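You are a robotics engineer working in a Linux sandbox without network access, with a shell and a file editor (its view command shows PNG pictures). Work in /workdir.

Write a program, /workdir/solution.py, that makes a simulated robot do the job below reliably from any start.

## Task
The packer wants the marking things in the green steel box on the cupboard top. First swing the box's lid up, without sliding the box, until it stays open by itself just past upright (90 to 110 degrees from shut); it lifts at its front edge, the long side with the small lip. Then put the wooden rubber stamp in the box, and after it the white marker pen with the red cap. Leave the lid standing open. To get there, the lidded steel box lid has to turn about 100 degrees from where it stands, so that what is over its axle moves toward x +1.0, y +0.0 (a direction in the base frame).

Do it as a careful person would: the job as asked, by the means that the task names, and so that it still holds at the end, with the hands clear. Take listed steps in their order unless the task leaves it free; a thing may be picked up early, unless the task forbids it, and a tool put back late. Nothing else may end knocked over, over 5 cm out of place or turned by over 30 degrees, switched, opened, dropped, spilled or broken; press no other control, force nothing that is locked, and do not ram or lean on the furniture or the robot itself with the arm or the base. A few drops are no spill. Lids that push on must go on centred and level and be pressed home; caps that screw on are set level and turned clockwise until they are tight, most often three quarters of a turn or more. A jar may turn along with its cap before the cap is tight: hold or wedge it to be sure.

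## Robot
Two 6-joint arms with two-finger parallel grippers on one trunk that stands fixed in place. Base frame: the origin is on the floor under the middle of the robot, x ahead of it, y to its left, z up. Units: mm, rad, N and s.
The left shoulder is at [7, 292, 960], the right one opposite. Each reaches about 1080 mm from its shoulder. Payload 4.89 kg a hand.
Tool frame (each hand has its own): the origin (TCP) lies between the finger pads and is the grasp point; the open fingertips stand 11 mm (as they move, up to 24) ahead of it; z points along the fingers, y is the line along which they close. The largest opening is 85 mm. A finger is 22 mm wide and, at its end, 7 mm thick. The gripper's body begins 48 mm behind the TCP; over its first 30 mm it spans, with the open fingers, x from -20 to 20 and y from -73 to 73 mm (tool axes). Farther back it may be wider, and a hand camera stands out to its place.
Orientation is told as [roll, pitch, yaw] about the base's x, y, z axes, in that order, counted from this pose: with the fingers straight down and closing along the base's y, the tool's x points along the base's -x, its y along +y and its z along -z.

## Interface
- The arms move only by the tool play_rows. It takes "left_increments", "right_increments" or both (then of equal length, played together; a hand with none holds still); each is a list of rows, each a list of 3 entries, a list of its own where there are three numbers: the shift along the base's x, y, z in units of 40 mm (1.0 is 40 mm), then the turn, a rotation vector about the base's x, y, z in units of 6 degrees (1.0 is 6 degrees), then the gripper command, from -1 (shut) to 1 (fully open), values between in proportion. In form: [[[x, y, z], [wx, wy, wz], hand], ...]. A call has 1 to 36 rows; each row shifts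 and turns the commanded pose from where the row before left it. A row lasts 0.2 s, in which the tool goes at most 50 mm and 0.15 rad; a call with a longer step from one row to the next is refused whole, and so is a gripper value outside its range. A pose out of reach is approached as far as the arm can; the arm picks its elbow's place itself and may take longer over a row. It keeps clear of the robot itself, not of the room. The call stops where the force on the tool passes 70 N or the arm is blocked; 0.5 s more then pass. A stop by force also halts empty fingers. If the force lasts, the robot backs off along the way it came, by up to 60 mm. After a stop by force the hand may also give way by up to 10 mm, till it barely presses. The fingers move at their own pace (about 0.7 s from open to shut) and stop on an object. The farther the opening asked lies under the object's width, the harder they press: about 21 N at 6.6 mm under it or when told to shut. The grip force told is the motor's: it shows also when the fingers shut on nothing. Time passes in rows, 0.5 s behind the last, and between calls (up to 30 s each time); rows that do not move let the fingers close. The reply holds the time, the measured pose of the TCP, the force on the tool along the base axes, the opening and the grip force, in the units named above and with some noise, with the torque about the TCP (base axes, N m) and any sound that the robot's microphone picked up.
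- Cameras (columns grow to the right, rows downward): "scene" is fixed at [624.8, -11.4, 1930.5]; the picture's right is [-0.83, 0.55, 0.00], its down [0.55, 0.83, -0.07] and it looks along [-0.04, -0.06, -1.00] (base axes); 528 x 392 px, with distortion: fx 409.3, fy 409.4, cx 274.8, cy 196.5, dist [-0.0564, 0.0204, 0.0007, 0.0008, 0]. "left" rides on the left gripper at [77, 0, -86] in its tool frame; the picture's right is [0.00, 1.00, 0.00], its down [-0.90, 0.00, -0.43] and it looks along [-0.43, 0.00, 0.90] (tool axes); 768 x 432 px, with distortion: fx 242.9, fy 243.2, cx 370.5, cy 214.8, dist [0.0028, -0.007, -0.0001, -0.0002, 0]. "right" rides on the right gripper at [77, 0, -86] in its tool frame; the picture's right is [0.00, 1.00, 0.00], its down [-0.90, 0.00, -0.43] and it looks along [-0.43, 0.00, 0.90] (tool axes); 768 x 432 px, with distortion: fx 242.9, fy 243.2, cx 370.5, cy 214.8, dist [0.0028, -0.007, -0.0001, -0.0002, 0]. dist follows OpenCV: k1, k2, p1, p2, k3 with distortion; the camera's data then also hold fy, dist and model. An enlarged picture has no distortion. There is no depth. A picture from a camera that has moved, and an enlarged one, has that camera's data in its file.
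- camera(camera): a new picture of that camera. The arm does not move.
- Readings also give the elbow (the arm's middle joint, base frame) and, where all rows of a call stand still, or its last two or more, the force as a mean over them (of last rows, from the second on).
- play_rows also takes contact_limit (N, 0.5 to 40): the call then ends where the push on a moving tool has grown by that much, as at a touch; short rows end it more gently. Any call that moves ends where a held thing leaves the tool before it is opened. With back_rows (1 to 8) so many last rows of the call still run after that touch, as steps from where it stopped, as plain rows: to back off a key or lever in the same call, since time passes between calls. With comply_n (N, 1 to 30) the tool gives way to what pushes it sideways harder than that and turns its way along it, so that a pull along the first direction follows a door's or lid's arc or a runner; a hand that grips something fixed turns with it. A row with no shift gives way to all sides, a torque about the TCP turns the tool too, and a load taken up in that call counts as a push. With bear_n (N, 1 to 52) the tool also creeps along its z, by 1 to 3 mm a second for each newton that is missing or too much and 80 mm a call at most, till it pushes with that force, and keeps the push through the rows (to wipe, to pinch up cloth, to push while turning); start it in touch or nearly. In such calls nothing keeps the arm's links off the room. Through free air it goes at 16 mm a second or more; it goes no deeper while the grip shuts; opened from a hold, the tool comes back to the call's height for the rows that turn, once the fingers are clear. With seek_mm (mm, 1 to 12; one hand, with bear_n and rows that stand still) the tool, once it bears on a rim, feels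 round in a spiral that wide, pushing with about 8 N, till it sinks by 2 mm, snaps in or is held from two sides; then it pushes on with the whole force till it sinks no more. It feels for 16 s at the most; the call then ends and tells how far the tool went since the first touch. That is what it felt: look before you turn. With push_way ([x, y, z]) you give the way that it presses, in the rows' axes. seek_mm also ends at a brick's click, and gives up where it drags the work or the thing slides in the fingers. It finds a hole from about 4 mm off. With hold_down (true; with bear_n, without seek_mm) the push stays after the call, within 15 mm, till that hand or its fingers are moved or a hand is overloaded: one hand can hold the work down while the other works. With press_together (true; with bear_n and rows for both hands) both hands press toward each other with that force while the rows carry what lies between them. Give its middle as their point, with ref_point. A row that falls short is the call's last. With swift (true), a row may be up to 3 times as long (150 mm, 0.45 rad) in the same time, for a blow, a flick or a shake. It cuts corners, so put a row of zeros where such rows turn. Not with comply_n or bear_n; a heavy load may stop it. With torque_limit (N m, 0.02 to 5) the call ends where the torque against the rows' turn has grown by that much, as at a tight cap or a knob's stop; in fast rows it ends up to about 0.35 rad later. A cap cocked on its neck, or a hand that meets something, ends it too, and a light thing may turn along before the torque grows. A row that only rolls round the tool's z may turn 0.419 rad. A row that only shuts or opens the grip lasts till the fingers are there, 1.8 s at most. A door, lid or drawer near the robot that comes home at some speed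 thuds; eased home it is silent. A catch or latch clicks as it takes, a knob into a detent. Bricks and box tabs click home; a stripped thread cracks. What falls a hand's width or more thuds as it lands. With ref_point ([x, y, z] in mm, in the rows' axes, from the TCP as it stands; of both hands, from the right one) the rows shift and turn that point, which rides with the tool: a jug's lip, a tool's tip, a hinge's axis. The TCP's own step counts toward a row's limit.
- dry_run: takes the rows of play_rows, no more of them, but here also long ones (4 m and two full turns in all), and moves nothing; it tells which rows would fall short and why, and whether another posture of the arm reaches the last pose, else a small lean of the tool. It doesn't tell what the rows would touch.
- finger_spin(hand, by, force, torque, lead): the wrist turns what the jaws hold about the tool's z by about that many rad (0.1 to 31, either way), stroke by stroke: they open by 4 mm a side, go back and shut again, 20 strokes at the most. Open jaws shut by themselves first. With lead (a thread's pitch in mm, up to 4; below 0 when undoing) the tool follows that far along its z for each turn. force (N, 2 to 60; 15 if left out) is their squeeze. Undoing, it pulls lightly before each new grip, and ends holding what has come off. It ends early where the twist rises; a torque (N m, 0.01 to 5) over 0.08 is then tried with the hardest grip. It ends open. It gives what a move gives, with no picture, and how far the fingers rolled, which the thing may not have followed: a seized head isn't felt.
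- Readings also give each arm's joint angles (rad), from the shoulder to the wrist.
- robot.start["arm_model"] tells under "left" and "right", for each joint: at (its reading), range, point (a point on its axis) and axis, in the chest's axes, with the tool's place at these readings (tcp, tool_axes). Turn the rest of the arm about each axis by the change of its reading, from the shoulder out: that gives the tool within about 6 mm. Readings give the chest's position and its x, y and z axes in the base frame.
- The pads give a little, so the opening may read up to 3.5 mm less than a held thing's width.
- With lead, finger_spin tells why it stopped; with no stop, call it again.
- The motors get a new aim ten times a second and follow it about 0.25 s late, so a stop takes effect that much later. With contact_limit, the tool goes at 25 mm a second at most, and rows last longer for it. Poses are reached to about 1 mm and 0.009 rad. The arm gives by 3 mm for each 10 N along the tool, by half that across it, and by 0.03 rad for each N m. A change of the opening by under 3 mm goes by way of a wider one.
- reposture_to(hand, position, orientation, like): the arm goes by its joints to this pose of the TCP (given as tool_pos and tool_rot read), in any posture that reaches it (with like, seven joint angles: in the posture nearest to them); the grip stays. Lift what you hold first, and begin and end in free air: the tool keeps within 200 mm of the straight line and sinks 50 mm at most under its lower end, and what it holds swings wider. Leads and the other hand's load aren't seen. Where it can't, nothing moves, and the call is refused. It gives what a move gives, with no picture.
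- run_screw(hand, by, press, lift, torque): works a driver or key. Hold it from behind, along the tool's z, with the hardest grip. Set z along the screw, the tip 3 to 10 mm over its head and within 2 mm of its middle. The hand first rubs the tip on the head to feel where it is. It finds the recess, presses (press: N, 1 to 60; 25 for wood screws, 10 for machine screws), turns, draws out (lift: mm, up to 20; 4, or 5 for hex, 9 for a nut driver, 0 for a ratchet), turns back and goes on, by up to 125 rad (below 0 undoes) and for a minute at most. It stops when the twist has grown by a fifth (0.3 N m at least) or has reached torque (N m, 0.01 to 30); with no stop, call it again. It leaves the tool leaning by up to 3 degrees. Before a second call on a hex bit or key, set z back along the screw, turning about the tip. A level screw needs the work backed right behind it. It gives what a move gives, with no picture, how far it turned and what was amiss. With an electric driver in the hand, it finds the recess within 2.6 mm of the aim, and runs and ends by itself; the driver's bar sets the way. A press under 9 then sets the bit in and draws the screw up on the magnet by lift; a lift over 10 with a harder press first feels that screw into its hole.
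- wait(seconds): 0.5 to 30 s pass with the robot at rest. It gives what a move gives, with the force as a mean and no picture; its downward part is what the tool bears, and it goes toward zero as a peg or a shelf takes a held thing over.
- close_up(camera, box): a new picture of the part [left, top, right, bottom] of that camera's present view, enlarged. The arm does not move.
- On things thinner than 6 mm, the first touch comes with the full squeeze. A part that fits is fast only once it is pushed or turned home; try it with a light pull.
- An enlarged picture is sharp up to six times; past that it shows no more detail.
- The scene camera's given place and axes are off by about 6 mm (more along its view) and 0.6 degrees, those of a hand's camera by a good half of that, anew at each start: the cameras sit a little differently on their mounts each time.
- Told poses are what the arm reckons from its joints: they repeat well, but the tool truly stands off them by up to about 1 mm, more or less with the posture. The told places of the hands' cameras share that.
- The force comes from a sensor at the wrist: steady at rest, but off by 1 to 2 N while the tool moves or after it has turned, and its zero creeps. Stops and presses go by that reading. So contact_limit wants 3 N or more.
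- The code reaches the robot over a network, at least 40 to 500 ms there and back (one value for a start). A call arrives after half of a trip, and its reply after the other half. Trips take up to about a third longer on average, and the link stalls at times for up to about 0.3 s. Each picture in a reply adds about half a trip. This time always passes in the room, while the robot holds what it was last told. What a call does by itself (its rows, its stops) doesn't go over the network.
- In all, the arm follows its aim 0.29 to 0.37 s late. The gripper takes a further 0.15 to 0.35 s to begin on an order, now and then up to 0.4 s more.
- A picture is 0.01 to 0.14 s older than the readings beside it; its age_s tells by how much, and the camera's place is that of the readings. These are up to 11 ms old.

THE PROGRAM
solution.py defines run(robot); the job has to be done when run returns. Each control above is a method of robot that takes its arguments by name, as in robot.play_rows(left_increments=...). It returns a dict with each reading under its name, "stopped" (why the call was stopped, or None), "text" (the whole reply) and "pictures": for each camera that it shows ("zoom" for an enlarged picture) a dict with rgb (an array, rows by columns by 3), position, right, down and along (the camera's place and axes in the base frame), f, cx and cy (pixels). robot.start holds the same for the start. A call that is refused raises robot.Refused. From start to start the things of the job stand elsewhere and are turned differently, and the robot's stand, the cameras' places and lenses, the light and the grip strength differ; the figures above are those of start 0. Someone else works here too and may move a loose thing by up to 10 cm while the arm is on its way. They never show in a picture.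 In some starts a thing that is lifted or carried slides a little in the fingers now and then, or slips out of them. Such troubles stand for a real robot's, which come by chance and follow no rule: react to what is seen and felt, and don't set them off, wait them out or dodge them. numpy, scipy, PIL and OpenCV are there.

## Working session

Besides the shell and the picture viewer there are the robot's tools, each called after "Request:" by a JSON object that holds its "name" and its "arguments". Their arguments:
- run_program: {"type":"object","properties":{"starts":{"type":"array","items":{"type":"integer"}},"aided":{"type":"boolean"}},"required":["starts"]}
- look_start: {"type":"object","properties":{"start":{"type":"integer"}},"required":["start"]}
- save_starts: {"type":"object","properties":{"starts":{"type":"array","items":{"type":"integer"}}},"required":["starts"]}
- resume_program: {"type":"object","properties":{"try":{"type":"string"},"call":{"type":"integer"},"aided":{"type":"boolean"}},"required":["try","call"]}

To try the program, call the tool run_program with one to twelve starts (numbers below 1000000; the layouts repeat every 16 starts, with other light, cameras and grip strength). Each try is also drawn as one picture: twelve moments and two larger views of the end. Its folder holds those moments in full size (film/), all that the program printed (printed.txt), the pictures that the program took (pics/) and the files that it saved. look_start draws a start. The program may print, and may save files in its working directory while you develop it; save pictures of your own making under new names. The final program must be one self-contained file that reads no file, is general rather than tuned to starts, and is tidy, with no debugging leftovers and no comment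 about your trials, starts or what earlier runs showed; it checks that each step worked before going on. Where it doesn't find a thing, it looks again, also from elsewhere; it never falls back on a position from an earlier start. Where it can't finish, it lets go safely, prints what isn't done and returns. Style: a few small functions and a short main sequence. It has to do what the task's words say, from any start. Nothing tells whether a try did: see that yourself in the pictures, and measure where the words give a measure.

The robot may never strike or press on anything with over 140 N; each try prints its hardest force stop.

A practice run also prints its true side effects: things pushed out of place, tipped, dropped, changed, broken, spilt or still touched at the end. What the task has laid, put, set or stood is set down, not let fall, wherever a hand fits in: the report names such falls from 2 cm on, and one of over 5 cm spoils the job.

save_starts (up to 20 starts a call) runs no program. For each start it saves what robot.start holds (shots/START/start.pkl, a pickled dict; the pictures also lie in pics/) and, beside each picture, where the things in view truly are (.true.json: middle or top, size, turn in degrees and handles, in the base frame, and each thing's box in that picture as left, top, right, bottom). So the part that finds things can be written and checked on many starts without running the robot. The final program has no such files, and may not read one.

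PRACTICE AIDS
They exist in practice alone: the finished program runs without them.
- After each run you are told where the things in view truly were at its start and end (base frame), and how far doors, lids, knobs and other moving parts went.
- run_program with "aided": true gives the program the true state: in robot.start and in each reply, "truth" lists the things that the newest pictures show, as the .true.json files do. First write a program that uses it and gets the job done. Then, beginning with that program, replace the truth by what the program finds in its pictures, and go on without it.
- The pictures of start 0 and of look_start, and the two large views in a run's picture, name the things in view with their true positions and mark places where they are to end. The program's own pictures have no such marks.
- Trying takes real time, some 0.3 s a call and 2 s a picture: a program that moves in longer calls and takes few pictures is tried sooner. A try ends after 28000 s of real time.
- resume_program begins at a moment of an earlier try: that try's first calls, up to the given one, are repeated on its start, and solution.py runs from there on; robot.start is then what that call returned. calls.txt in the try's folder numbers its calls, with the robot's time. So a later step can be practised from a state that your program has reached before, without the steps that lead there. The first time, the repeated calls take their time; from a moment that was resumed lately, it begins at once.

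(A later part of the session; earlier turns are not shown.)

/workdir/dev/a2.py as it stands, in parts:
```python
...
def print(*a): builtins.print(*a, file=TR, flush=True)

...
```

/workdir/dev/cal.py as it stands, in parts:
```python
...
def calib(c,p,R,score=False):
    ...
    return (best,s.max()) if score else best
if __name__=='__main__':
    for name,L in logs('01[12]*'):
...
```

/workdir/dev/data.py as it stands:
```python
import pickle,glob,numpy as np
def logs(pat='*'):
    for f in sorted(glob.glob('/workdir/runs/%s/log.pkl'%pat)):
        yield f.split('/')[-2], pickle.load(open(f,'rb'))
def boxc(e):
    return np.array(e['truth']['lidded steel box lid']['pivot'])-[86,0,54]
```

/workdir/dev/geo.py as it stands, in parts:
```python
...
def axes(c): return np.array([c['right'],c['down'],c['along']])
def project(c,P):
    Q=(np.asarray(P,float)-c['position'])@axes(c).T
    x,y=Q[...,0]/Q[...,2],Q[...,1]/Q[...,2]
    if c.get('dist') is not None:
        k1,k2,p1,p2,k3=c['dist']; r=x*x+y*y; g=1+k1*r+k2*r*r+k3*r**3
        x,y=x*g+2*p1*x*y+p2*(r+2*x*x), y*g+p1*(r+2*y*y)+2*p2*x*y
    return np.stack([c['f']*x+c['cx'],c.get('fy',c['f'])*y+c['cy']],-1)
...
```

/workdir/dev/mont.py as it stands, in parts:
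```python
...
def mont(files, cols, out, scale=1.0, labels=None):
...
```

View /workdir/dev/m0.png

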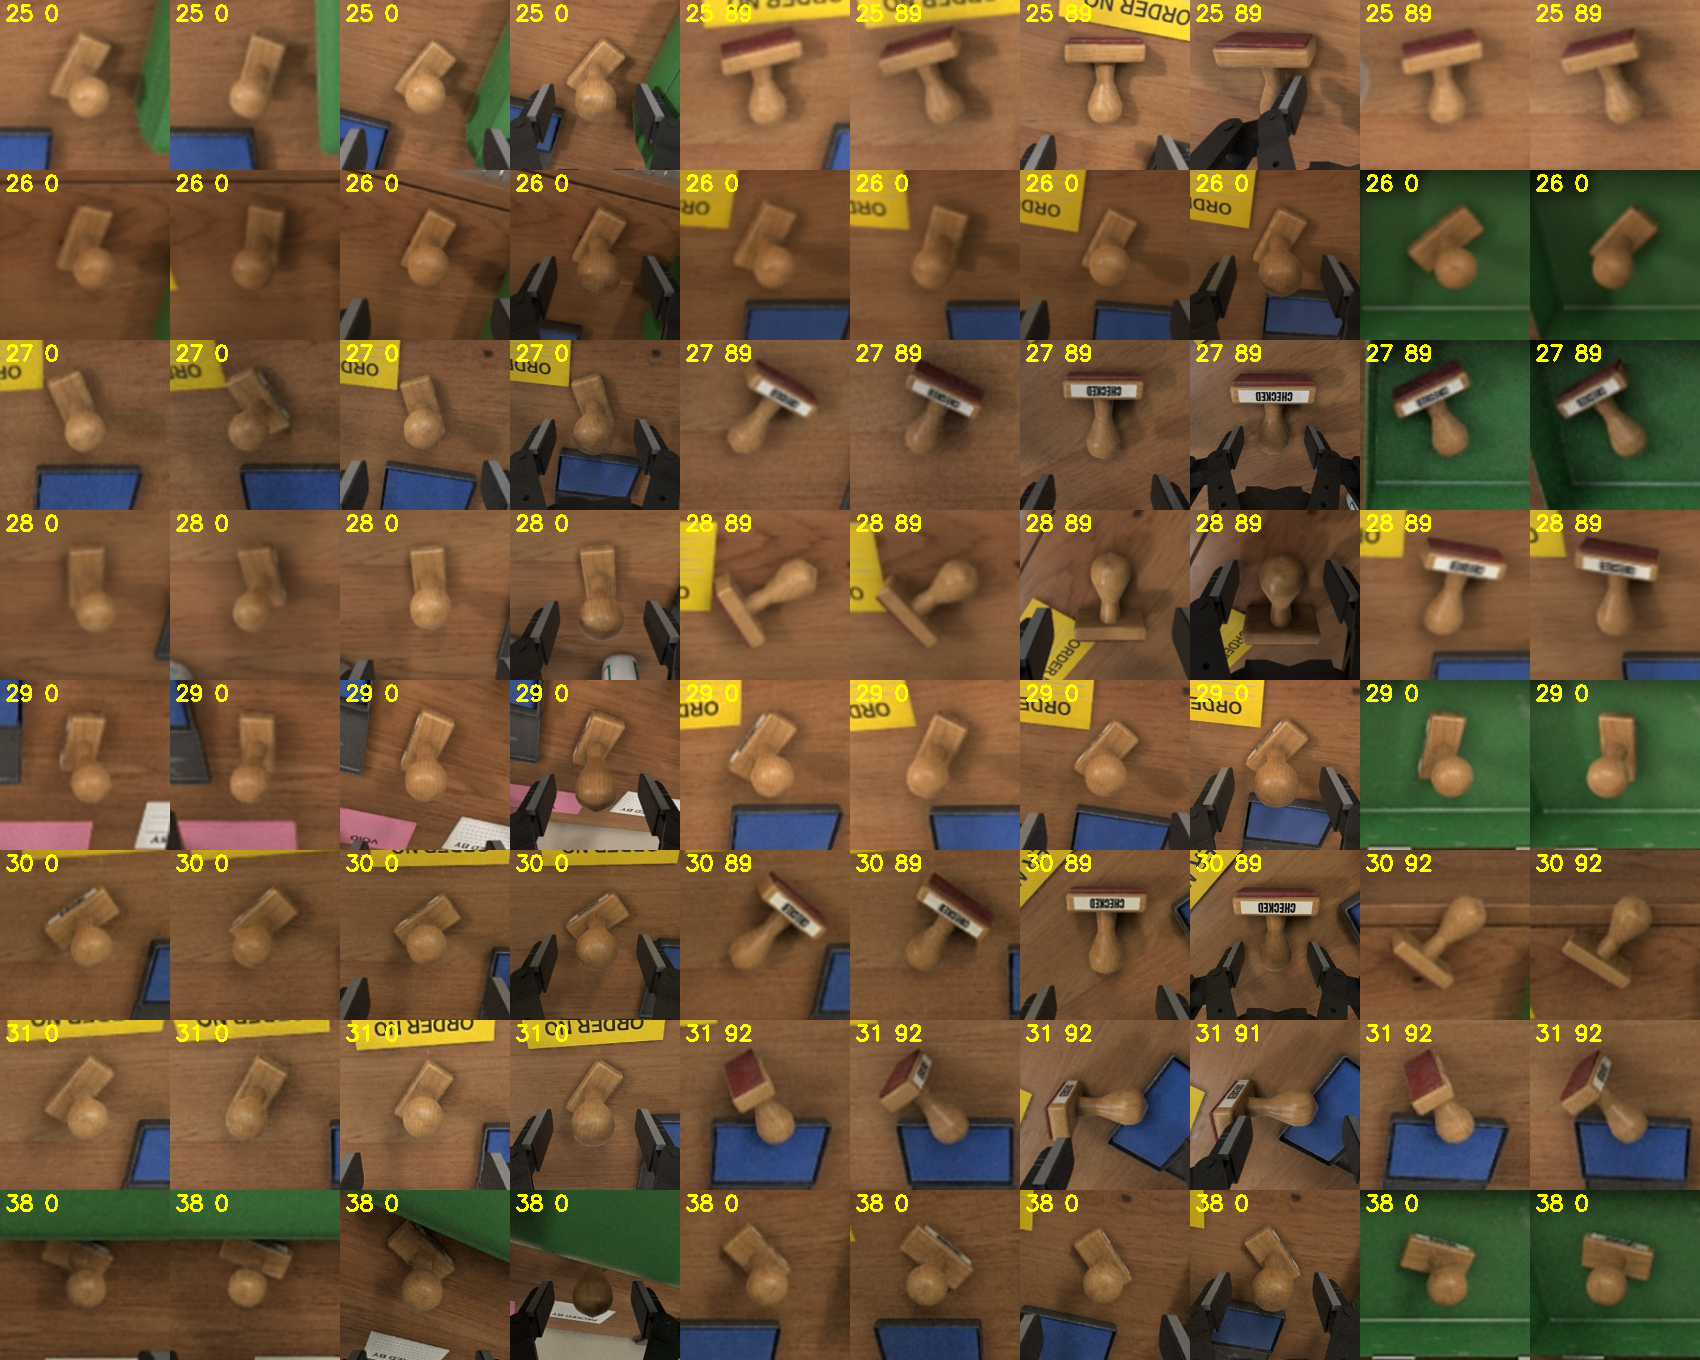

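```bash
cd /workdir/dev; cat > col.py <<'E'
from data import *; from geo import *
import matplotlib
E
python3 -c "import matplotlib" ; cat > col.py <<'E'
from data import *; from geo import *
from scipy import ndimage
def feat(rgb,s=1.0):
    f=np.log(cv2.GaussianBlur(rgb.astype(np.float32),(0,0),s)+2)
    return np.dstack([f[...,1],f[...,1]-f[...,0],f[...,2]-f[...,1]])
rows=[]
for name,L in logs('01[123]*'):
    out=[]
    for e in L:
        if e['side']!='right' or e['tag'] not in('survey','rubber stamp_hover','rubber stamp_pre','rubber stamp_at'): continue
        c=e['pic']; F=feat(c['rgb']); b=boxc(e)
        t=e['truth']['rubber stamp']; k=np.array(t['handles'][0])
        g=np.mgrid[-90:300:5,-600:-140:5].reshape(2,-1).T; P=np.c_[g,np.zeros(len(g))]+b
        uv=project(c,P); ok=(uv[:,0]>0)&(uv[:,0]<767)&(uv[:,1]>0)&(uv[:,1]<260)&((P-c['position'])@c['along']>30)
        W=F[uv[ok,1].astype(int),uv[ok,0].astype(int)]; W=W[(W[:,1]<-.15)&(W[:,2]<-.15)]; w=np.median(W,0)
        u=project(c,k); 
        if not(5<u[0]<760 and 5<u[1]<420): continue
        r=max(2,int(243*6/np.linalg.norm(k-c['position'])))
        s=np.median(F[int(u[1])-r:int(u[1])+r+1,int(u[0])-r:int(u[0])+r+1].reshape(-1,3),0)
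        out.append((e['tag'][-5:],w,s-w))
    print(name)
    for t,w,d in out: print('   ',t,w.round(2),d.round(2))
E
python3 col.py | awk 'NR<150'
```

```text
011_start6
    urvey [ 4.49 -0.37 -0.43] [ 0.36  0.08 -0.01]
    hover [ 4.43 -0.36 -0.41] [ 0.31  0.06 -0.04]
    p_pre [ 4.22 -0.38 -0.45] [ 0.49  0.07 -0.01]
    mp_at [ 4.32 -0.35 -0.39] [ 0.09  0.01 -0.14]
    hover [ 4.52 -0.37 -0.42] [ 0.37  0.08 -0.01]
    p_pre [ 4.57 -0.34 -0.41] [ 0.32  0.06 -0.02]
    mp_at [ 4.59 -0.34 -0.44] [ 0.22  0.03 -0.01]
012_start16
    urvey [ 4.48 -0.35 -0.4 ] [ 0.26  0.05 -0.02]
    hover [ 4.54 -0.35 -0.4 ] [ 0.36  0.07 -0.01]
    p_pre [ 4.6  -0.33 -0.38] [ 0.3   0.05 -0.03]
    mp_at [ 4.6  -0.32 -0.39] [ 0.23  0.03 -0.03]
012_start17
    urvey [ 4.53 -0.4  -0.44] [ 0.31  0.06 -0.05]
    hover [ 4.58 -0.4  -0.43] [ 0.37  0.09 -0.02]
    p_pre [ 4.55 -0.38 -0.44] [ 0.28  0.06 -0.04]
    mp_at [ 4.62 -0.38 -0.48] [0.17 0.06 0.02]
012_start18
    urvey [ 4.43 -0.3  -0.36] [ 0.24  0.05 -0.03]
    hover [ 4.43 -0.3  -0.36] [ 0.36  0.06 -0.03]
    p_pre [ 4.36 -0.29 -0.35] [ 0.32  0.04 -0.04]
    mp_at [ 4.44 -0.28 -0.34] [ 0.26  0.03 -0.04]
012_start19
    urvey [ 4.43 -0.39 -0.44] [0.46 0.1  0.03]
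    hover [ 4.47 -0.39 -0.42] [ 0.42  0.09 -0.  ]
    p_pre [ 4.59 -0.37 -0.42] [ 0.37  0.08 -0.01]
    mp_at [ 4.59 -0.36 -0.47] [0.24 0.04 0.02]
012_start20
    urvey [ 4.74 -0.33 -0.4 ] [ 0.24  0.08 -0.04]
    hover [ 4.62 -0.33 -0.39] [ 0.29  0.08 -0.05]
    p_pre [ 4.66 -0.31 -0.39] [ 0.28  0.06 -0.05]
    mp_at [ 4.79 -0.32 -0.39] [ 0.23  0.06 -0.05]
012_start21
    urvey [ 4.59 -0.32 -0.36] [ 0.41  0.07 -0.03]
    hover [ 4.53 -0.32 -0.36] [ 0.39  0.06 -0.06]
    p_pre [ 4.48 -0.31 -0.35] [ 0.37  0.05 -0.05]
    mp_at [ 4.61 -0.3  -0.35] [ 0.3   0.04 -0.02]
012_start23
    urvey [ 4.46 -0.3  -0.33] [ 0.3   0.04 -0.05]
    hover [ 4.41 -0.31 -0.34] [ 0.46  0.08 -0.02]
    p_pre [ 4.36 -0.3  -0.35] [ 0.47  0.08 -0.02]
    mp_at [ 4.33 -0.29 -0.35] [ 0.19  0.04 -0.01]
012_start24
    urvey [ 4.58 -0.37 -0.42] [ 0.01  0.05 -0.07]
    hover [ 4.6  -0.37 -0.42] [ 0.29  0.07 -0.06]
    p_pre [ 4.64 -0.37 -0.41] [ 0.32  0.07 -0.07]
    mp_at [ 4.57 -0.36 -0.41] [ 0.13  0.04 -0.06]
    hover [ 4.61 -0.38 -0.43] [ 0.15  0.04 -0.05]
013_start25
    urvey [ 4.66 -0.35 -0.36] [ 0.28  0.08 -0.03]
    urvey [ 4.71 -0.35 -0.38] [ 0.36  0.08 -0.01]
    urvey [ 4.78 -0.36 -0.39] [0.36 0.08 0.01]
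    hover [ 4.72 -0.35 -0.37] [ 0.37  0.09 -0.01]
    hover [ 4.71 -0.34 -0.35] [ 0.29  0.08 -0.02]
    p_pre [ 4.74 -0.34 -0.35] [ 0.33  0.07 -0.04]
    mp_at [ 4.75 -0.33 -0.36] [ 0.24  0.07 -0.03]
    hover [ 4.7  -0.36 -0.39] [ 0.36  0.09 -0.  ]
    hover [ 4.69 -0.35 -0.37] [0.21 0.07 0.  ]
    p_pre [ 4.74 -0.34 -0.37] [ 0.35  0.07 -0.01]
    mp_at [ 4.71 -0.34 -0.37] [-0.76  0.25  0.32]
    hover [ 4.71 -0.36 -0.39] [ 0.35  0.08 -0.02]
    hover [ 4.72 -0.36 -0.38] [0.2  0.07 0.  ]
013_start26
    urvey [ 4.55 -0.39 -0.44] [ 0.22  0.07 -0.  ]
    urvey [ 4.46 -0.4  -0.46] [ 0.37  0.06 -0.  ]
    urvey [ 4.44 -0.41 -0.49] [ 0.32  0.04 -0.05]
    hover [ 4.4  -0.4  -0.48] [ 0.38  0.06 -0.  ]
    hover [ 4.38 -0.39 -0.45] [0.24 0.06 0.  ]
    p_pre [ 4.49 -0.38 -0.46] [ 0.3   0.05 -0.01]
    mp_at [ 4.4  -0.39 -0.52] [0.19 0.04 0.03]
    hover [ 4.34 -0.42 -0.49] [ 0.37  0.06 -0.02]
    hover [ 4.41 -0.41 -0.46] [0.27 0.07 0.01]
    p_pre [ 4.37 -0.38 -0.46] [ 0.31  0.04 -0.02]
    mp_at [ 4.38 -0.38 -0.48] [ 0.24  0.03 -0.01]
    hover [ 4.46 -0.39 -0.45] [ 0.28  0.05 -0.04]
    hover [ 4.45 -0.38 -0.42] [ 0.23  0.05 -0.02]
013_start27
    urvey [ 4.65 -0.33 -0.35] [-0.08  0.03 -0.1 ]
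    urvey [ 4.4  -0.34 -0.38] [ 0.25  0.04 -0.06]
    urvey [ 4.39 -0.35 -0.4 ] [ 0.34  0.06 -0.04]
    hover [ 4.49 -0.34 -0.38] [ 0.31  0.05 -0.05]
    hover [ 4.45 -0.34 -0.36] [ 0.04  0.03 -0.06]
    p_pre [ 4.56 -0.32 -0.35] [ 0.2   0.03 -0.08]
    mp_at [ 4.42 -0.31 -0.37] [-0.01  0.01 -0.07]
    hover [ 4.46 -0.35 -0.39] [ 0.3   0.03 -0.04]
    hover [ 4.43 -0.34 -0.38] [ 0.08  0.03 -0.06]
    p_pre [ 4.36 -0.33 -0.37] [ 0.26  0.02 -0.06]
    mp_at [ 4.4  -0.31 -0.38] [-0.13  0.   -0.07]
    hover [ 4.6  -0.33 -0.35] [ 0.14  0.03 -0.09]
    hover [ 4.57 -0.32 -0.33] [ 0.09  0.03 -0.12]
013_start28
    urvey [ 4.5  -0.35 -0.4 ] [ 0.18  0.05 -0.03]
    urvey [ 4.51 -0.36 -0.41] [ 0.28  0.07 -0.  ]
    urvey [ 4.52 -0.36 -0.43] [ 0.39  0.07 -0.02]
    hover [ 4.46 -0.36 -0.42] [ 0.42  0.07 -0.03]
    hover [ 4.53 -0.36 -0.41] [ 0.25  0.06 -0.01]
    p_pre [ 4.56 -0.35 -0.4 ] [ 0.49  0.09 -0.01]
    mp_at [ 4.56 -0.34 -0.4 ] [ 0.28  0.04 -0.06]
    hover [ 4.58 -0.36 -0.42] [0.41 0.08 0.  ]
    hover [ 4.55 -0.35 -0.4 ] [ 0.31  0.07 -0.01]
    p_pre [ 4.4  -0.37 -0.43] [ 0.42  0.09 -0.  ]
    mp_at [ 4.17 -0.37 -0.45] [ 0.24  0.06 -0.03]
    hover [ 4.54 -0.36 -0.41] [ 0.36  0.05 -0.02]
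    hover [ 4.56 -0.36 -0.4 ] [ 0.22  0.05 -0.03]
013_start29
    urvey [ 4.64 -0.38 -0.41] [ 0.2   0.05 -0.04]
    urvey [ 4.67 -0.38 -0.42] [ 0.35  0.06 -0.04]
    urvey [ 4.65 -0.39 -0.44] [ 0.27  0.06 -0.03]
    hover [ 4.63 -0.38 -0.42] [ 0.29  0.06 -0.02]
    hover [ 4.67 -0.37 -0.39] [ 0.18  0.04 -0.04]
    p_pre [ 4.5  -0.39 -0.43] [ 0.45  0.08 -0.02]
    mp_at [ 4.4  -0.39 -0.42] [ 0.34  0.04 -0.06]
    hover [ 4.63 -0.39 -0.43] [ 0.43  0.08 -0.02]
    hover [ 4.71 -0.38 -0.41] [ 0.19  0.06 -0.03]
    p_pre [ 4.6  -0.36 -0.41] [ 0.34  0.06 -0.02]
    mp_at [ 4.68 -0.36 -0.41] [ 0.24  0.03 -0.03]
    hover [ 4.6  -0.37 -0.41] [ 0.38  0.08 -0.03]
    hover [ 4.68 -0.36 -0.38] [ 0.26  0.06 -0.05]
013_start30
    urvey [ 4.43 -0.37 -0.46] [ 0.37  0.08 -0.  ]
    urvey [ 4.47 -0.37 -0.47] [ 0.29  0.06 -0.02]
    urvey [ 4.41 -0.38 -0.49] [ 0.41  0.06 -0.  ]
    hover [ 4.41 -0.37 -0.48] [ 0.43  0.06 -0.01]
    hover [ 4.42 -0.37 -0.47] [ 0.3   0.06 -0.02]
    p_pre [ 4.45 -0.35 -0.47] [ 0.35  0.05 -0.03]
    mp_at [ 4.42 -0.35 -0.48] [ 0.29  0.04 -0.02]
    hover [ 4.4  -0.37 -0.48] [ 0.36  0.05 -0.  ]
    hover [ 4.42 -0.37 -0.47] [ 0.21  0.04 -0.03]
    p_pre [ 4.46 -0.34 -0.46] [ 0.28  0.02 -0.02]
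    mp_at [ 4.54 -0.33 -0.47] [-0.22 -0.01 -0.06]
    hover [ 4.44 -0.36 -0.48] [0.46 0.07 0.01]
    hover [ 4.37 -0.35 -0.47] [ 0.41  0.06 -0.  ]
013_start31
    urvey [ 4.56 -0.34 -0.39] [ 0.23  0.04 -0.1 ]
    urvey [ 4.57 -0.34 -0.4 ] [ 0.28  0.08 -0.01]
    urvey [ 4.58 -0.35 -0.41] [ 0.4   0.08 -0.  ]
    hover [ 4.56 -0.34 -0.41] [ 0.43  0.09 -0.  ]
    hover [ 4.55 -0.34 -0.4 ] [ 0.28  0.07 -0.02]
    p_pre [ 4.68 -0.32 -0.39] [ 0.35  0.07 -0.01]
    mp_at [ 4.57 -0.32 -0.41] [ 0.29  0.06 -0.01]
    hover [ 4.49 -0.34 -0.4 ] [ 0.34  0.07 -0.02]
    hover [ 4.54 -0.34 -0.39] [ 0.18  0.06 -0.02]
    p_pre [ 4.53 -0.32 -0.37] [ 0.19  0.03 -0.08]
    mp_at [ 4.55 -0.32 -0.37] [ 0.18  0.02 -0.08]
    hover [ 4.6  -0.34 -0.4 ] [ 0.32  0.06 -0.03]
    hover [ 4.61 -0.33 -0.39] [ 0.17  0.06 -0.01]
013_start38
    urvey [ 4.34 -0.36 -0.46] [ 0.34  0.05 -0.02]Traceback (most recent call last):
  File "<string>", line 1, in <module>
    import matplotlib
ModuleNotFoundError: No module named 'matplotlib'
```

```bash
cd /workdir/dev; cat > per.py <<'E'
import cv2
import numpy as np
from scipy import ndimage
from scipy.optimize import least_squares
from scipy.spatial import cKDTree
from scipy.spatial.transform import Rotation

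X, Y, Z = np.eye(3)
DOWN = np.diag([-1.0, 1.0, -1.0])
TOP = 850.0


def rot(axes, *degrees):
    return Rotation.from_euler(axes, np.stack(np.broadcast_arrays(*degrees), -1), degrees=True).as_matrix()


def unit(v):
    return v / np.linalg.norm(v, axis=-1, keepdims=True)


def grid(*axes):
    return np.stack(np.meshgrid(*axes, indexing="ij"), -1).reshape(-1, len(axes)).astype(float)


class View:
    def __init__(self, picture, shift=0.0, wood=None):
        self.eye = np.array(picture["position"]) + shift
        self.axes = np.array([picture["right"], picture["down"], picture["along"]])
        self.focal = np.array([picture["f"], picture.get("fy", picture["f"])])
        self.middle = np.array([picture["cx"], picture["cy"]])
        self.dist = np.array(picture.get("dist", np.zeros(5)))
        self.rgb = picture["rgb"].astype(np.float32)
        r, g, b = np.log(cv2.GaussianBlur(self.rgb, (0, 0), 0.9) + 2).transpose(2, 0, 1)
        tone = np.dstack([g, g - r, b - g])
        brown = (abs(tone[..., 1] + 0.38) < 0.13) & (abs(tone[..., 2] + 0.4) < 0.2) & (g > 3.5)
        self.wood = np.median(tone[brown], 0) if wood is None else wood
        self.tone = tone - self.wood
        light, a, b = self.tone.transpose(2, 0, 1)
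        soft = lambda v: 0.5 + 0.5 * np.tanh(v)
        self.colours = dict(
            beech=soft((light + 5 * a - 3 * b - 0.15) / 0.4) * soft((0.17 - a) / 0.04) * soft((0.07 - b) / 0.04) * soft((b + 0.25) / 0.05),
            red=soft((-0.35 - a) / 0.15) * soft((b - 0.15) / 0.1),
            white=soft((a - 0.2) / 0.06) * soft((b - 0.22) / 0.06) * soft((0.5 - a) / 0.05) * soft(light / 0.3))
        scaled = (self.tone * [1, 3, 1.5]).astype(np.float32)
        slope = cv2.Sobel(scaled, -1, 1, 0) + 1j * cv2.Sobel(scaled, -1, 0, 1)
        edges = (slope ** 2).sum(2) / ((abs(slope) ** 2).sum(2) + EPS)
        self.edges = ndimage.gaussian_filter(edges, 0.8)

    def project(self, points):
        local = (points - self.eye) @ self.axes.T
        xy = local[..., :2] / np.maximum(local[..., 2:], 1)
        r2 = np.minimum((xy ** 2).sum(-1, keepdims=True), 4)
        return xy * (1 + self.dist[0] * r2 + self.dist[1] * r2 ** 2) * self.focal + self.middle

    def sample(self, image, pixels):
        return ndimage.map_coordinates(image, [pixels[..., 1], pixels[..., 0]], order=1)
EPS = 0.1

def tube(axis, stations, radii):
    return [(s * axis, side * axis, r) for s, r in zip(stations, radii) for side in (1, -1)]

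def ball(radius):
    return [(0 * X, t, radius) for t in unit(np.random.default_rng(0).normal(size=(32, 3)))]

def brick(middle, half):
    out = []
    for i, n in enumerate((5, 3, 1)):
        steps = [(-1, 1)] * 3
        steps[i] = (np.arange(n) + 0.5) * 2 / n - 1
        out += [(middle + p * half, np.eye(3)[i], 0) for p in grid(*steps)]
    return out

class Thing:
    def __init__(self, name, edges, spots, rests):
        self.name, self.spots, self.rests = name, spots, rests
        self.points, self.tangents, self.radii = (np.array(v, float) for v in zip(*edges))

    def match(self, view, poses):
        at, R = poses[:, None, :3], rot("ZYZ", *poses[:, 3:].T).transpose(0, 2, 1)
        points, tangents = self.points @ R + at, self.tangents @ R
        normal = unit(np.cross(tangents, points - view.eye))
        rim = points + normal * self.radii[:, None]
        pixels = view.project(rim)
        along = (view.project(rim + tangents) - pixels) @ [1, 1j]
        outline = -(view.sample(view.edges, pixels) * (abs(along) / along) ** 2).real.mean(1)
        colour = np.concatenate([view.sample(view.colours[c], view.project(p @ R + at)) for c, p in self.spots.items()], 1).mean(1)
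        return outline, colour

    def score(self, views, poses):
        s = np.array([np.maximum(o, 0) * c for o, c in (self.match(v, poses) for v in views)])
        return np.sort(s, 0)[-2:].mean(0)

    def find(self, views, lo, hi):
        rng = np.random.default_rng(0)
        found = []
        for height, tilt, spin in self.rests:
            cells = grid(np.arange(lo[0], hi[0], 3), np.arange(lo[1], hi[1], 3), [TOP + height])
            key = next(iter(self.spots))
            like = np.sort([v.sample(v.colours[key], v.project(cells)) for v in views], 0)[-2:].mean(0)
            cells = cells[np.argsort(-like)[:3000]]
            poses = np.c_[cells, rng.uniform(-180, 180, len(cells)), np.tile([tilt, spin], (len(cells), 1))]
            for spread in (6, 5, 4, 3, 2, 1.5, 1, 0.5):
                poses = poses[np.argsort(-self.score(views, poses))[:40]]
                more = np.repeat(poses, 10, 0)
                poses = np.r_[poses, more + rng.normal(size=more.shape) * spread * [1, 1, 0.5, 4, 1 * (tilt > 0), 0]]
            s = self.score(views, poses)
            found.append((s.max(), poses[s.argmax()]))
        return found

STAMP = Thing("stamp", ball(15.6) + tube(Z, (-13, -20, -27, -34, -40), (11.8, 9.3, 7.7, 7.5, 8)) + brick(-52.5 * Z, (31, 16, 7.5)),
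              dict(beech=np.array([[0, 0, 0], [7, 0, 0], [-7, 0, 0], [0, 7, 0], [0, -7, 0], [0, 0, 7], [0, 0, -12], [0, 0, -25], [0, 0, -38]], float)),
              [(62, 0, 0), (16, 90, 90), (16, 108, 0)])
E
cat > tst.py <<'E'
from per import *; from data import *; import cal, sys, time, pickle
def groups(name,L):
    off={}; wood={}
    for s in ('left','right'):
        e=[e for e in L if e['side']==s and e['tag']=='survey'][0]
        off[s]=cal.calib(e['pic'],e['p'],e['R']); wood[s]=View(e['pic']).wood
    G=[]
    for e in L:
        if e['side']=='scene' or 'R' not in e: continue
        if G and G[-1][0]==e['tag'] and e['tag'][-3:]!='pre': G[-1][1].append(e)
        else: G.append((e['tag'],[e]))
    return [(t,E[-1]['truth'],boxc(E[0]),(lambda E=E:[View(e['pic'],e['R']@off[e['side']],wood[e['side']]) for e in E])) for t,E in G]
if __name__=='__main__':
  for name,L in logs(sys.argv[1]):
    for tag,T,b,mk in groups(name,L):
        if tag not in ('survey','survey2','rubber stamp_hover','rubber stamp_pre','rubber stamp_at','in1'): continue
        V=mk(); t=T['rubber stamp']; k=np.array(t['handles'][0]); t0=time.time()
        lo,hi=(b+[-110,-750,0],b+[400,750,0]) if 'survey' in tag else (k-130,k+130)
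        F=STAMP.find(V,lo,hi); s,p=max(F,key=lambda f:f[0])
        print(name,tag[-7:],len(V),'tilt',t['tilt'],'scores',np.round([f[0] for f in F],2),'err',(p[:3]-k).round(1),'tilt',p[4].round(),'oc',np.round(STAMP.match(V[-1],p[None]),2).ravel(),'%.1fs'%(time.time()-t0),'BAD' if np.linalg.norm(p[:3]-k)>6 else '',flush=True)
E
(python3 tst.py '013_start2*' > o1.txt &  python3 tst.py '013_start3*' > o2.txt; wait); cat o1.txt o2.txt
```

```text
013_start25 survey 6 tilt 0 scores [0.47 0.31 0.26] err [ 0.3  0.5 -2.1] tilt 0.0 oc [0.56 0.93] 3.2s 
013_start25 p_hover 2 tilt 0 scores [0.39 0.26 0.22] err [-1.1 -0.5  1.4] tilt 0.0 oc [0.44 0.89] 0.9s 
013_start25 amp_pre 1 tilt 0 scores [0.33 0.35 0.35] err [-17.2   6.9 -46.2] tilt 110.0 oc [0.42 0.85] 0.6s BAD
013_start25 tamp_at 1 tilt 0 scores [0.34 0.26 0.27] err [-0.6  0.3 -0.3] tilt 0.0 oc [0.36 0.94] 0.5s 
013_start25 p_hover 2 tilt 89 scores [0.2  0.47 0.3 ] err [ 0.4 -2.3 -1.1] tilt 88.0 oc [0.45 0.85] 0.9s 
013_start25 survey2 6 tilt 89 scores [0.2  0.42 0.32] err [ 2.  -2.3 -2.5] tilt 87.0 oc [0.51 0.97] 3.0s 
013_start25 amp_pre 1 tilt 89 scores [0.25 0.51 0.26] err [ 5.1  0.7 -4.1] tilt 82.0 oc [0.53 0.96] 0.5s BAD
013_start25 tamp_at 1 tilt 89 scores [0.14 0.19 0.18] err [ -4.7 -14.8  -3.8] tilt 91.0 oc [0.26 0.74] 0.5s BAD
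013_start25 p_hover 2 tilt 89 scores [0.19 0.48 0.29] err [-1.3 -1.2  0.5] tilt 89.0 oc [0.46 0.87] 1.2s 
013_start26 survey 6 tilt 0 scores [0.45 0.34 0.31] err [-0.   0.8 -2.1] tilt 0.0 oc [0.52 0.91] 3.4s 
013_start26 p_hover 2 tilt 0 scores [0.34 0.17 0.24] err [ 1.  -0.4  1.1] tilt 0.0 oc [0.42 0.77] 0.9s 
013_start26 amp_pre 1 tilt 0 scores [0.4  0.32 0.25] err [ 1.3  0.5 -0.8] tilt 0.0 oc [0.47 0.86] 0.4s 
013_start26 tamp_at 1 tilt 0 scores [0.29 0.2  0.18] err [ 1.5  1.1 -0.8] tilt 0.0 oc [0.37 0.79] 0.5s 
013_start26 p_hover 2 tilt 0 scores [0.36 0.17 0.23] err [ 0.9 -0.7 -0. ] tilt 0.0 oc [0.43 0.81] 0.9s 
013_start26 survey2 6 tilt 0 scores [0.45 0.22 0.28] err [-0.6 -1.1  1.9] tilt 0.0 oc [0.47 0.93] 3.5s 
013_start26 amp_pre 1 tilt 0 scores [0.36 0.28 0.28] err [ 2.7  1.  -8.3] tilt 0.0 oc [0.4 0.9] 0.7s BAD
013_start26 tamp_at 1 tilt 0 scores [0.33 0.23 0.23] err [-2.   0.4  2.2] tilt 0.0 oc [0.39 0.84] 0.5s 
013_start26 p_hover 2 tilt 0 scores [0.56 0.35 0.31] err [0.9 0.8 1.6] tilt 0.0 oc [0.61 0.91] 0.9s 
013_start27 survey 6 tilt 0 scores [0.4  0.24 0.24] err [-4.  -2.8  2.3] tilt 0.0 oc [0.4  0.93] 4.2s 
013_start27 p_hover 2 tilt 0 scores [0.37 0.22 0.26] err [-0.  -2.2 -3.4] tilt 0.0 oc [0.35 0.7 ] 0.9s 
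013_start27 amp_pre 1 tilt 0 scores [0.39 0.27 0.32] err [ 0.6 -2.1 -4.1] tilt 0.0 oc [0.44 0.88] 0.4s 
013_start27 tamp_at 1 tilt 0 scores [0.28 0.19 0.24] err [ 0.5 -0.3 -1. ] tilt 0.0 oc [0.34 0.82] 0.5s 
013_start27 p_hover 2 tilt 89 scores [0.09 0.31 0.17] err [-1.6 -2.8 -3.5] tilt 92.0 oc [0.44 0.58] 0.9s 
013_start27 survey2 6 tilt 89 scores [0.17 0.28 0.19] err [-3.6 -3.1 -0.2] tilt 90.0 oc [0.41 0.8 ] 3.1s 
013_start27 amp_pre 1 tilt 89 scores [0.22 0.42 0.23] err [ 4.3 -4.1 -8.3] tilt 78.0 oc [0.56 0.75] 0.4s BAD
013_start27 tamp_at 1 tilt 89 scores [0.13 0.26 0.18] err [ 0.7  0.5 -1.8] tilt 92.0 oc [0.37 0.72] 0.5s 
013_start27 p_hover 2 tilt 89 scores [0.23 0.56 0.37] err [ 2.3  1.1 -3.4] tilt 85.0 oc [0.58 0.83] 0.9s 
013_start28 survey 6 tilt 0 scores [0.4  0.16 0.2 ] err [-2.7 -1.6  4.1] tilt 0.0 oc [0.52 0.92] 3.7s 
013_start28 p_hover 2 tilt 0 scores [0.38 0.2  0.21] err [-0.4 -1.   2.2] tilt 0.0 oc [0.34 0.86] 1.3s 
013_start28 amp_pre 1 tilt 0 scores [0.43 0.32 0.35] err [ 1.5 -0.2 -1.7] tilt 0.0 oc [0.49 0.88] 0.4s 
013_start28 tamp_at 1 tilt 0 scores [0.34 0.22 0.24] err [ 3.8  0.3 -6. ] tilt 0.0 oc [0.38 0.91] 0.5s BAD
013_start28 p_hover 2 tilt 89 scores [0.12 0.5  0.44] err [ 2.5  0.1 -5. ] tilt 94.0 oc [0.49 0.9 ] 1.1s 
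013_start28 survey2 6 tilt 89 scores [0.23 0.47 0.43] err [ 0.8 -0.5 -1.4] tilt 92.0 oc [0.52 0.75] 2.7s 
013_start28 amp_pre 1 tilt 89 scores [0.21 0.45 0.32] err [ 0.9 -1.9 -3. ] tilt 86.0 oc [0.5  0.91] 0.4s 
013_start28 tamp_at 1 tilt 89 scores [0.11 0.32 0.25] err [0.5 0.5 5.1] tilt 81.0 oc [0.43 0.74] 0.5s 
013_start28 p_hover 2 tilt 89 scores [0.14 0.45 0.3 ] err [-0.7 -1.5  1.2] tilt 91.0 oc [0.54 0.76] 0.9s 
013_start29 survey 6 tilt 0 scores [0.44 0.25 0.31] err [-3.3 -1.3  1.4] tilt 0.0 oc [0.32 0.91] 2.6s 
013_start29 p_hover 2 tilt 0 scores [0.41 0.22 0.24] err [-2.2 -1.2  1. ] tilt 0.0 oc [0.46 0.84] 0.9s 
013_start29 amp_pre 1 tilt 0 scores [0.39 0.26 0.25] err [-1.5 -0.8  2.6] tilt 0.0 oc [0.44 0.91] 0.5s 
013_start29 tamp_at 1 tilt 0 scores [0.31 0.24 0.22] err [-0.2 -0.1 -0.7] tilt 0.0 oc [0.37 0.82] 0.5s 
013_start29 p_hover 2 tilt 0 scores [0.41 0.21 0.3 ] err [-1.3 -1.4  0. ] tilt 0.0 oc [0.44 0.92] 0.9s 
013_start29 survey2 6 tilt 0 scores [0.43 0.26 0.29] err [-2.4 -1.  -0.1] tilt 0.0 oc [0.52 0.94] 2.7s 
013_start29 amp_pre 1 tilt 0 scores [0.35 0.3  0.33] err [ 1.4 -0.2 -6.6] tilt 0.0 oc [0.38 0.9 ] 0.5s BAD
013_start29 tamp_at 1 tilt 0 scores [0.35 0.29 0.25] err [-1.2 -0.1  1.5] tilt 0.0 oc [0.38 0.91] 0.5s 
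013_start29 p_hover 2 tilt 0 scores [0.52 0.28 0.4 ] err [-1.4 -1.2 -0.1] tilt 0.0 oc [0.58 0.92] 0.9s 
013_start30 survey 6 tilt 0 scores [0.4  0.33 0.24] err [-0.4  1.  -1.3] tilt 0.0 oc [0.44 0.93] 3.2s 
013_start30 p_hover 2 tilt 0 scores [0.35 0.25 0.2 ] err [ 0.4  0.3 -2.6] tilt 0.0 oc [0.34 0.9 ] 0.9s 
013_start30 amp_pre 1 tilt 0 scores [0.33 0.27 0.25] err [ 1.1 -0.7 -5.8] tilt 0.0 oc [0.39 0.84] 0.4s 
013_start30 tamp_at 1 tilt 0 scores [0.35 0.25 0.25] err [-1.8 -0.3  2.1] tilt 0.0 oc [0.38 0.92] 0.4s 
013_start30 p_hover 2 tilt 89 scores [0.14 0.38 0.27] err [ 3.5 -1.6 -6.4] tilt 87.0 oc [0.51 0.8 ] 0.9s BAD
013_start30 survey2 6 tilt 89 scores [0.18 0.39 0.24] err [-0.6  1.  -1.7] tilt 92.0 oc [0.39 0.84] 3.5s 
013_start30 amp_pre 1 tilt 89 scores [0.22 0.51 0.21] err [ 2.7 -2.9 -6.1] tilt 80.0 oc [0.58 0.88] 0.5s BAD
013_start30 tamp_at 1 tilt 89 scores [0.17 0.43 0.18] err [ 7.2 -5.2 -7.3] tilt 73.0 oc [0.56 0.76] 0.8s BAD
013_start30 p_hover 2 tilt 92 scores [0.11 0.43 0.37] err [ 0.4 -1.4 -0.1] tilt 109.0 oc [0.45 0.91] 1.2s 
013_start31 survey 6 tilt 0 scores [0.36 0.31 0.23] err [-0.2 -1.1 -0.7] tilt 0.0 oc [0.41 0.93] 4.1s 
013_start31 p_hover 2 tilt 0 scores [0.36 0.27 0.2 ] err [ 0.4 -1.  -2.3] tilt 0.0 oc [0.4  0.92] 1.2s 
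013_start31 amp_pre 1 tilt 0 scores [0.33 0.31 0.24] err [ 2.6 -0.1 -9. ] tilt 0.0 oc [0.38 0.87] 0.5s BAD
013_start31 tamp_at 1 tilt 0 scores [0.33 0.24 0.21] err [-0.7 -0.1 -0.4] tilt 0.0 oc [0.37 0.9 ] 0.7s 
013_start31 p_hover 2 tilt 92 scores [0.2  0.3  0.25] err [ 0.9 -1.3 -4.4] tilt 87.0 oc [0.37 0.69] 1.4s 
013_start31 survey2 6 tilt 92 scores [0.22 0.37 0.33] err [ 0.4 -2.  -2.9] tilt 96.0 oc [0.18 0.84] 3.5s 
013_start31 amp_pre 1 tilt 92 scores [0.19 0.29 0.25] err [  5.9  -8.5 -14.8] tilt 95.0 oc [0.39 0.76] 0.7s BAD
013_start31 tamp_at 1 tilt 91 scores [0.14 0.29 0.25] err [  5.2  -7.7 -11.5] tilt 98.0 oc [0.38 0.76] 0.8s BAD
013_start31 p_hover 2 tilt 92 scores [0.19 0.29 0.37] err [ 3.7 -2.3 -4.2] tilt 92.0 oc [0.46 0.7 ] 1.4s BAD
013_start38 survey 6 tilt 0 scores [0.33 0.23 0.22] err [-1.1 -0.7  2. ] tilt 0.0 oc [0.33 0.74] 2.9s 
013_start38 p_hover 2 tilt 0 scores [0.37 0.18 0.17] err [-1.9 -0.9  2.5] tilt 0.0 oc [0.47 0.87] 0.8s 
013_start38 amp_pre 1 tilt 0 scores [0.33 0.3  0.23] err [ 1.   1.4 -0.4] tilt 0.0 oc [0.4  0.82] 0.4s 
013_start38 tamp_at 1 tilt 0 scores [0.16 0.15 0.17] err [ 80.9  19.3 -42.7] tilt 112.0 oc [0.27 0.65] 0.5s BAD
013_start38 p_hover 2 tilt 0 scores [0.34 0.22 0.31] err [-1.   0.4  1.3] tilt 0.0 oc [0.42 0.86] 1.0s 
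013_start38 survey2 6 tilt 0 scores [0.36 0.24 0.25] err [-0.4  0.9  0.3] tilt 0.0 oc [0.43 0.78] 3.1s 
013_start38 amp_pre 1 tilt 0 scores [0.32 0.26 0.32] err [-12.9  -8.8 -39. ] tilt 122.0 oc [0.36 0.89] 0.4s BAD
013_start38 tamp_at 1 tilt 0 scores [0.33 0.31 0.25] err [-1.   0.6  2.2] tilt 0.0 oc [0.37 0.89] 0.5s 
013_start38 p_hover 2 tilt 0 scores [0.5  0.27 0.37] err [-0.8  0.8  2.7] tilt 0.0 oc [0.57 0.9 ] 1.0s 
```

```bash
cd /workdir/dev; cat > v2.py <<'E'
from tst import *; from mont import mont
ims=[];lab=[]
for name,L in logs('013_start[23][5670]'):
    for tag,T,b,mk in groups(name,L):
        if tag not in ('rubber stamp_pre',): continue
        V=mk(); t=T['rubber stamp']; k=np.array(t['handles'][0])
        s,p=max(STAMP.find(V,k-30,k+30),key=lambda f:f[0]); v=V[0]
        R=rot('ZYZ',*p[3:]).T; P=STAMP.points@R+p[:3]; Tt=STAMP.tangents@R
        rim=P+unit(np.cross(Tt,P-v.eye))*STAMP.radii[:,None]; px=v.project(rim); c=v.project(p[:3]-25*R[2]).round()
        o=(c-60).astype(int); cr=lambda im:cv2.resize(im[o[1]:o[1]+120,o[0]:o[0]+120],None,fx=3.5,fy=3.5,interpolation=cv2.INTER_CUBIC)
        im=cr(np.clip(v.rgb[...,::-1]*1.4,0,255).astype(np.uint8))
        for q in px: cv2.circle(im,tuple(((q-o+.5)*3.5).astype(int)),1,(255,255,0),-1)
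        e=np.dstack([(np.angle(v.edges)/np.pi*90+90),np.full(v.edges.shape,255),abs(v.edges)*255]).astype(np.uint8)
        ims+=[im,cr(cv2.cvtColor(e,cv2.COLOR_HSV2BGR))]
mont(ims,4,'m0.png')
E
python3 v2.py
```

```text
(no output)
```

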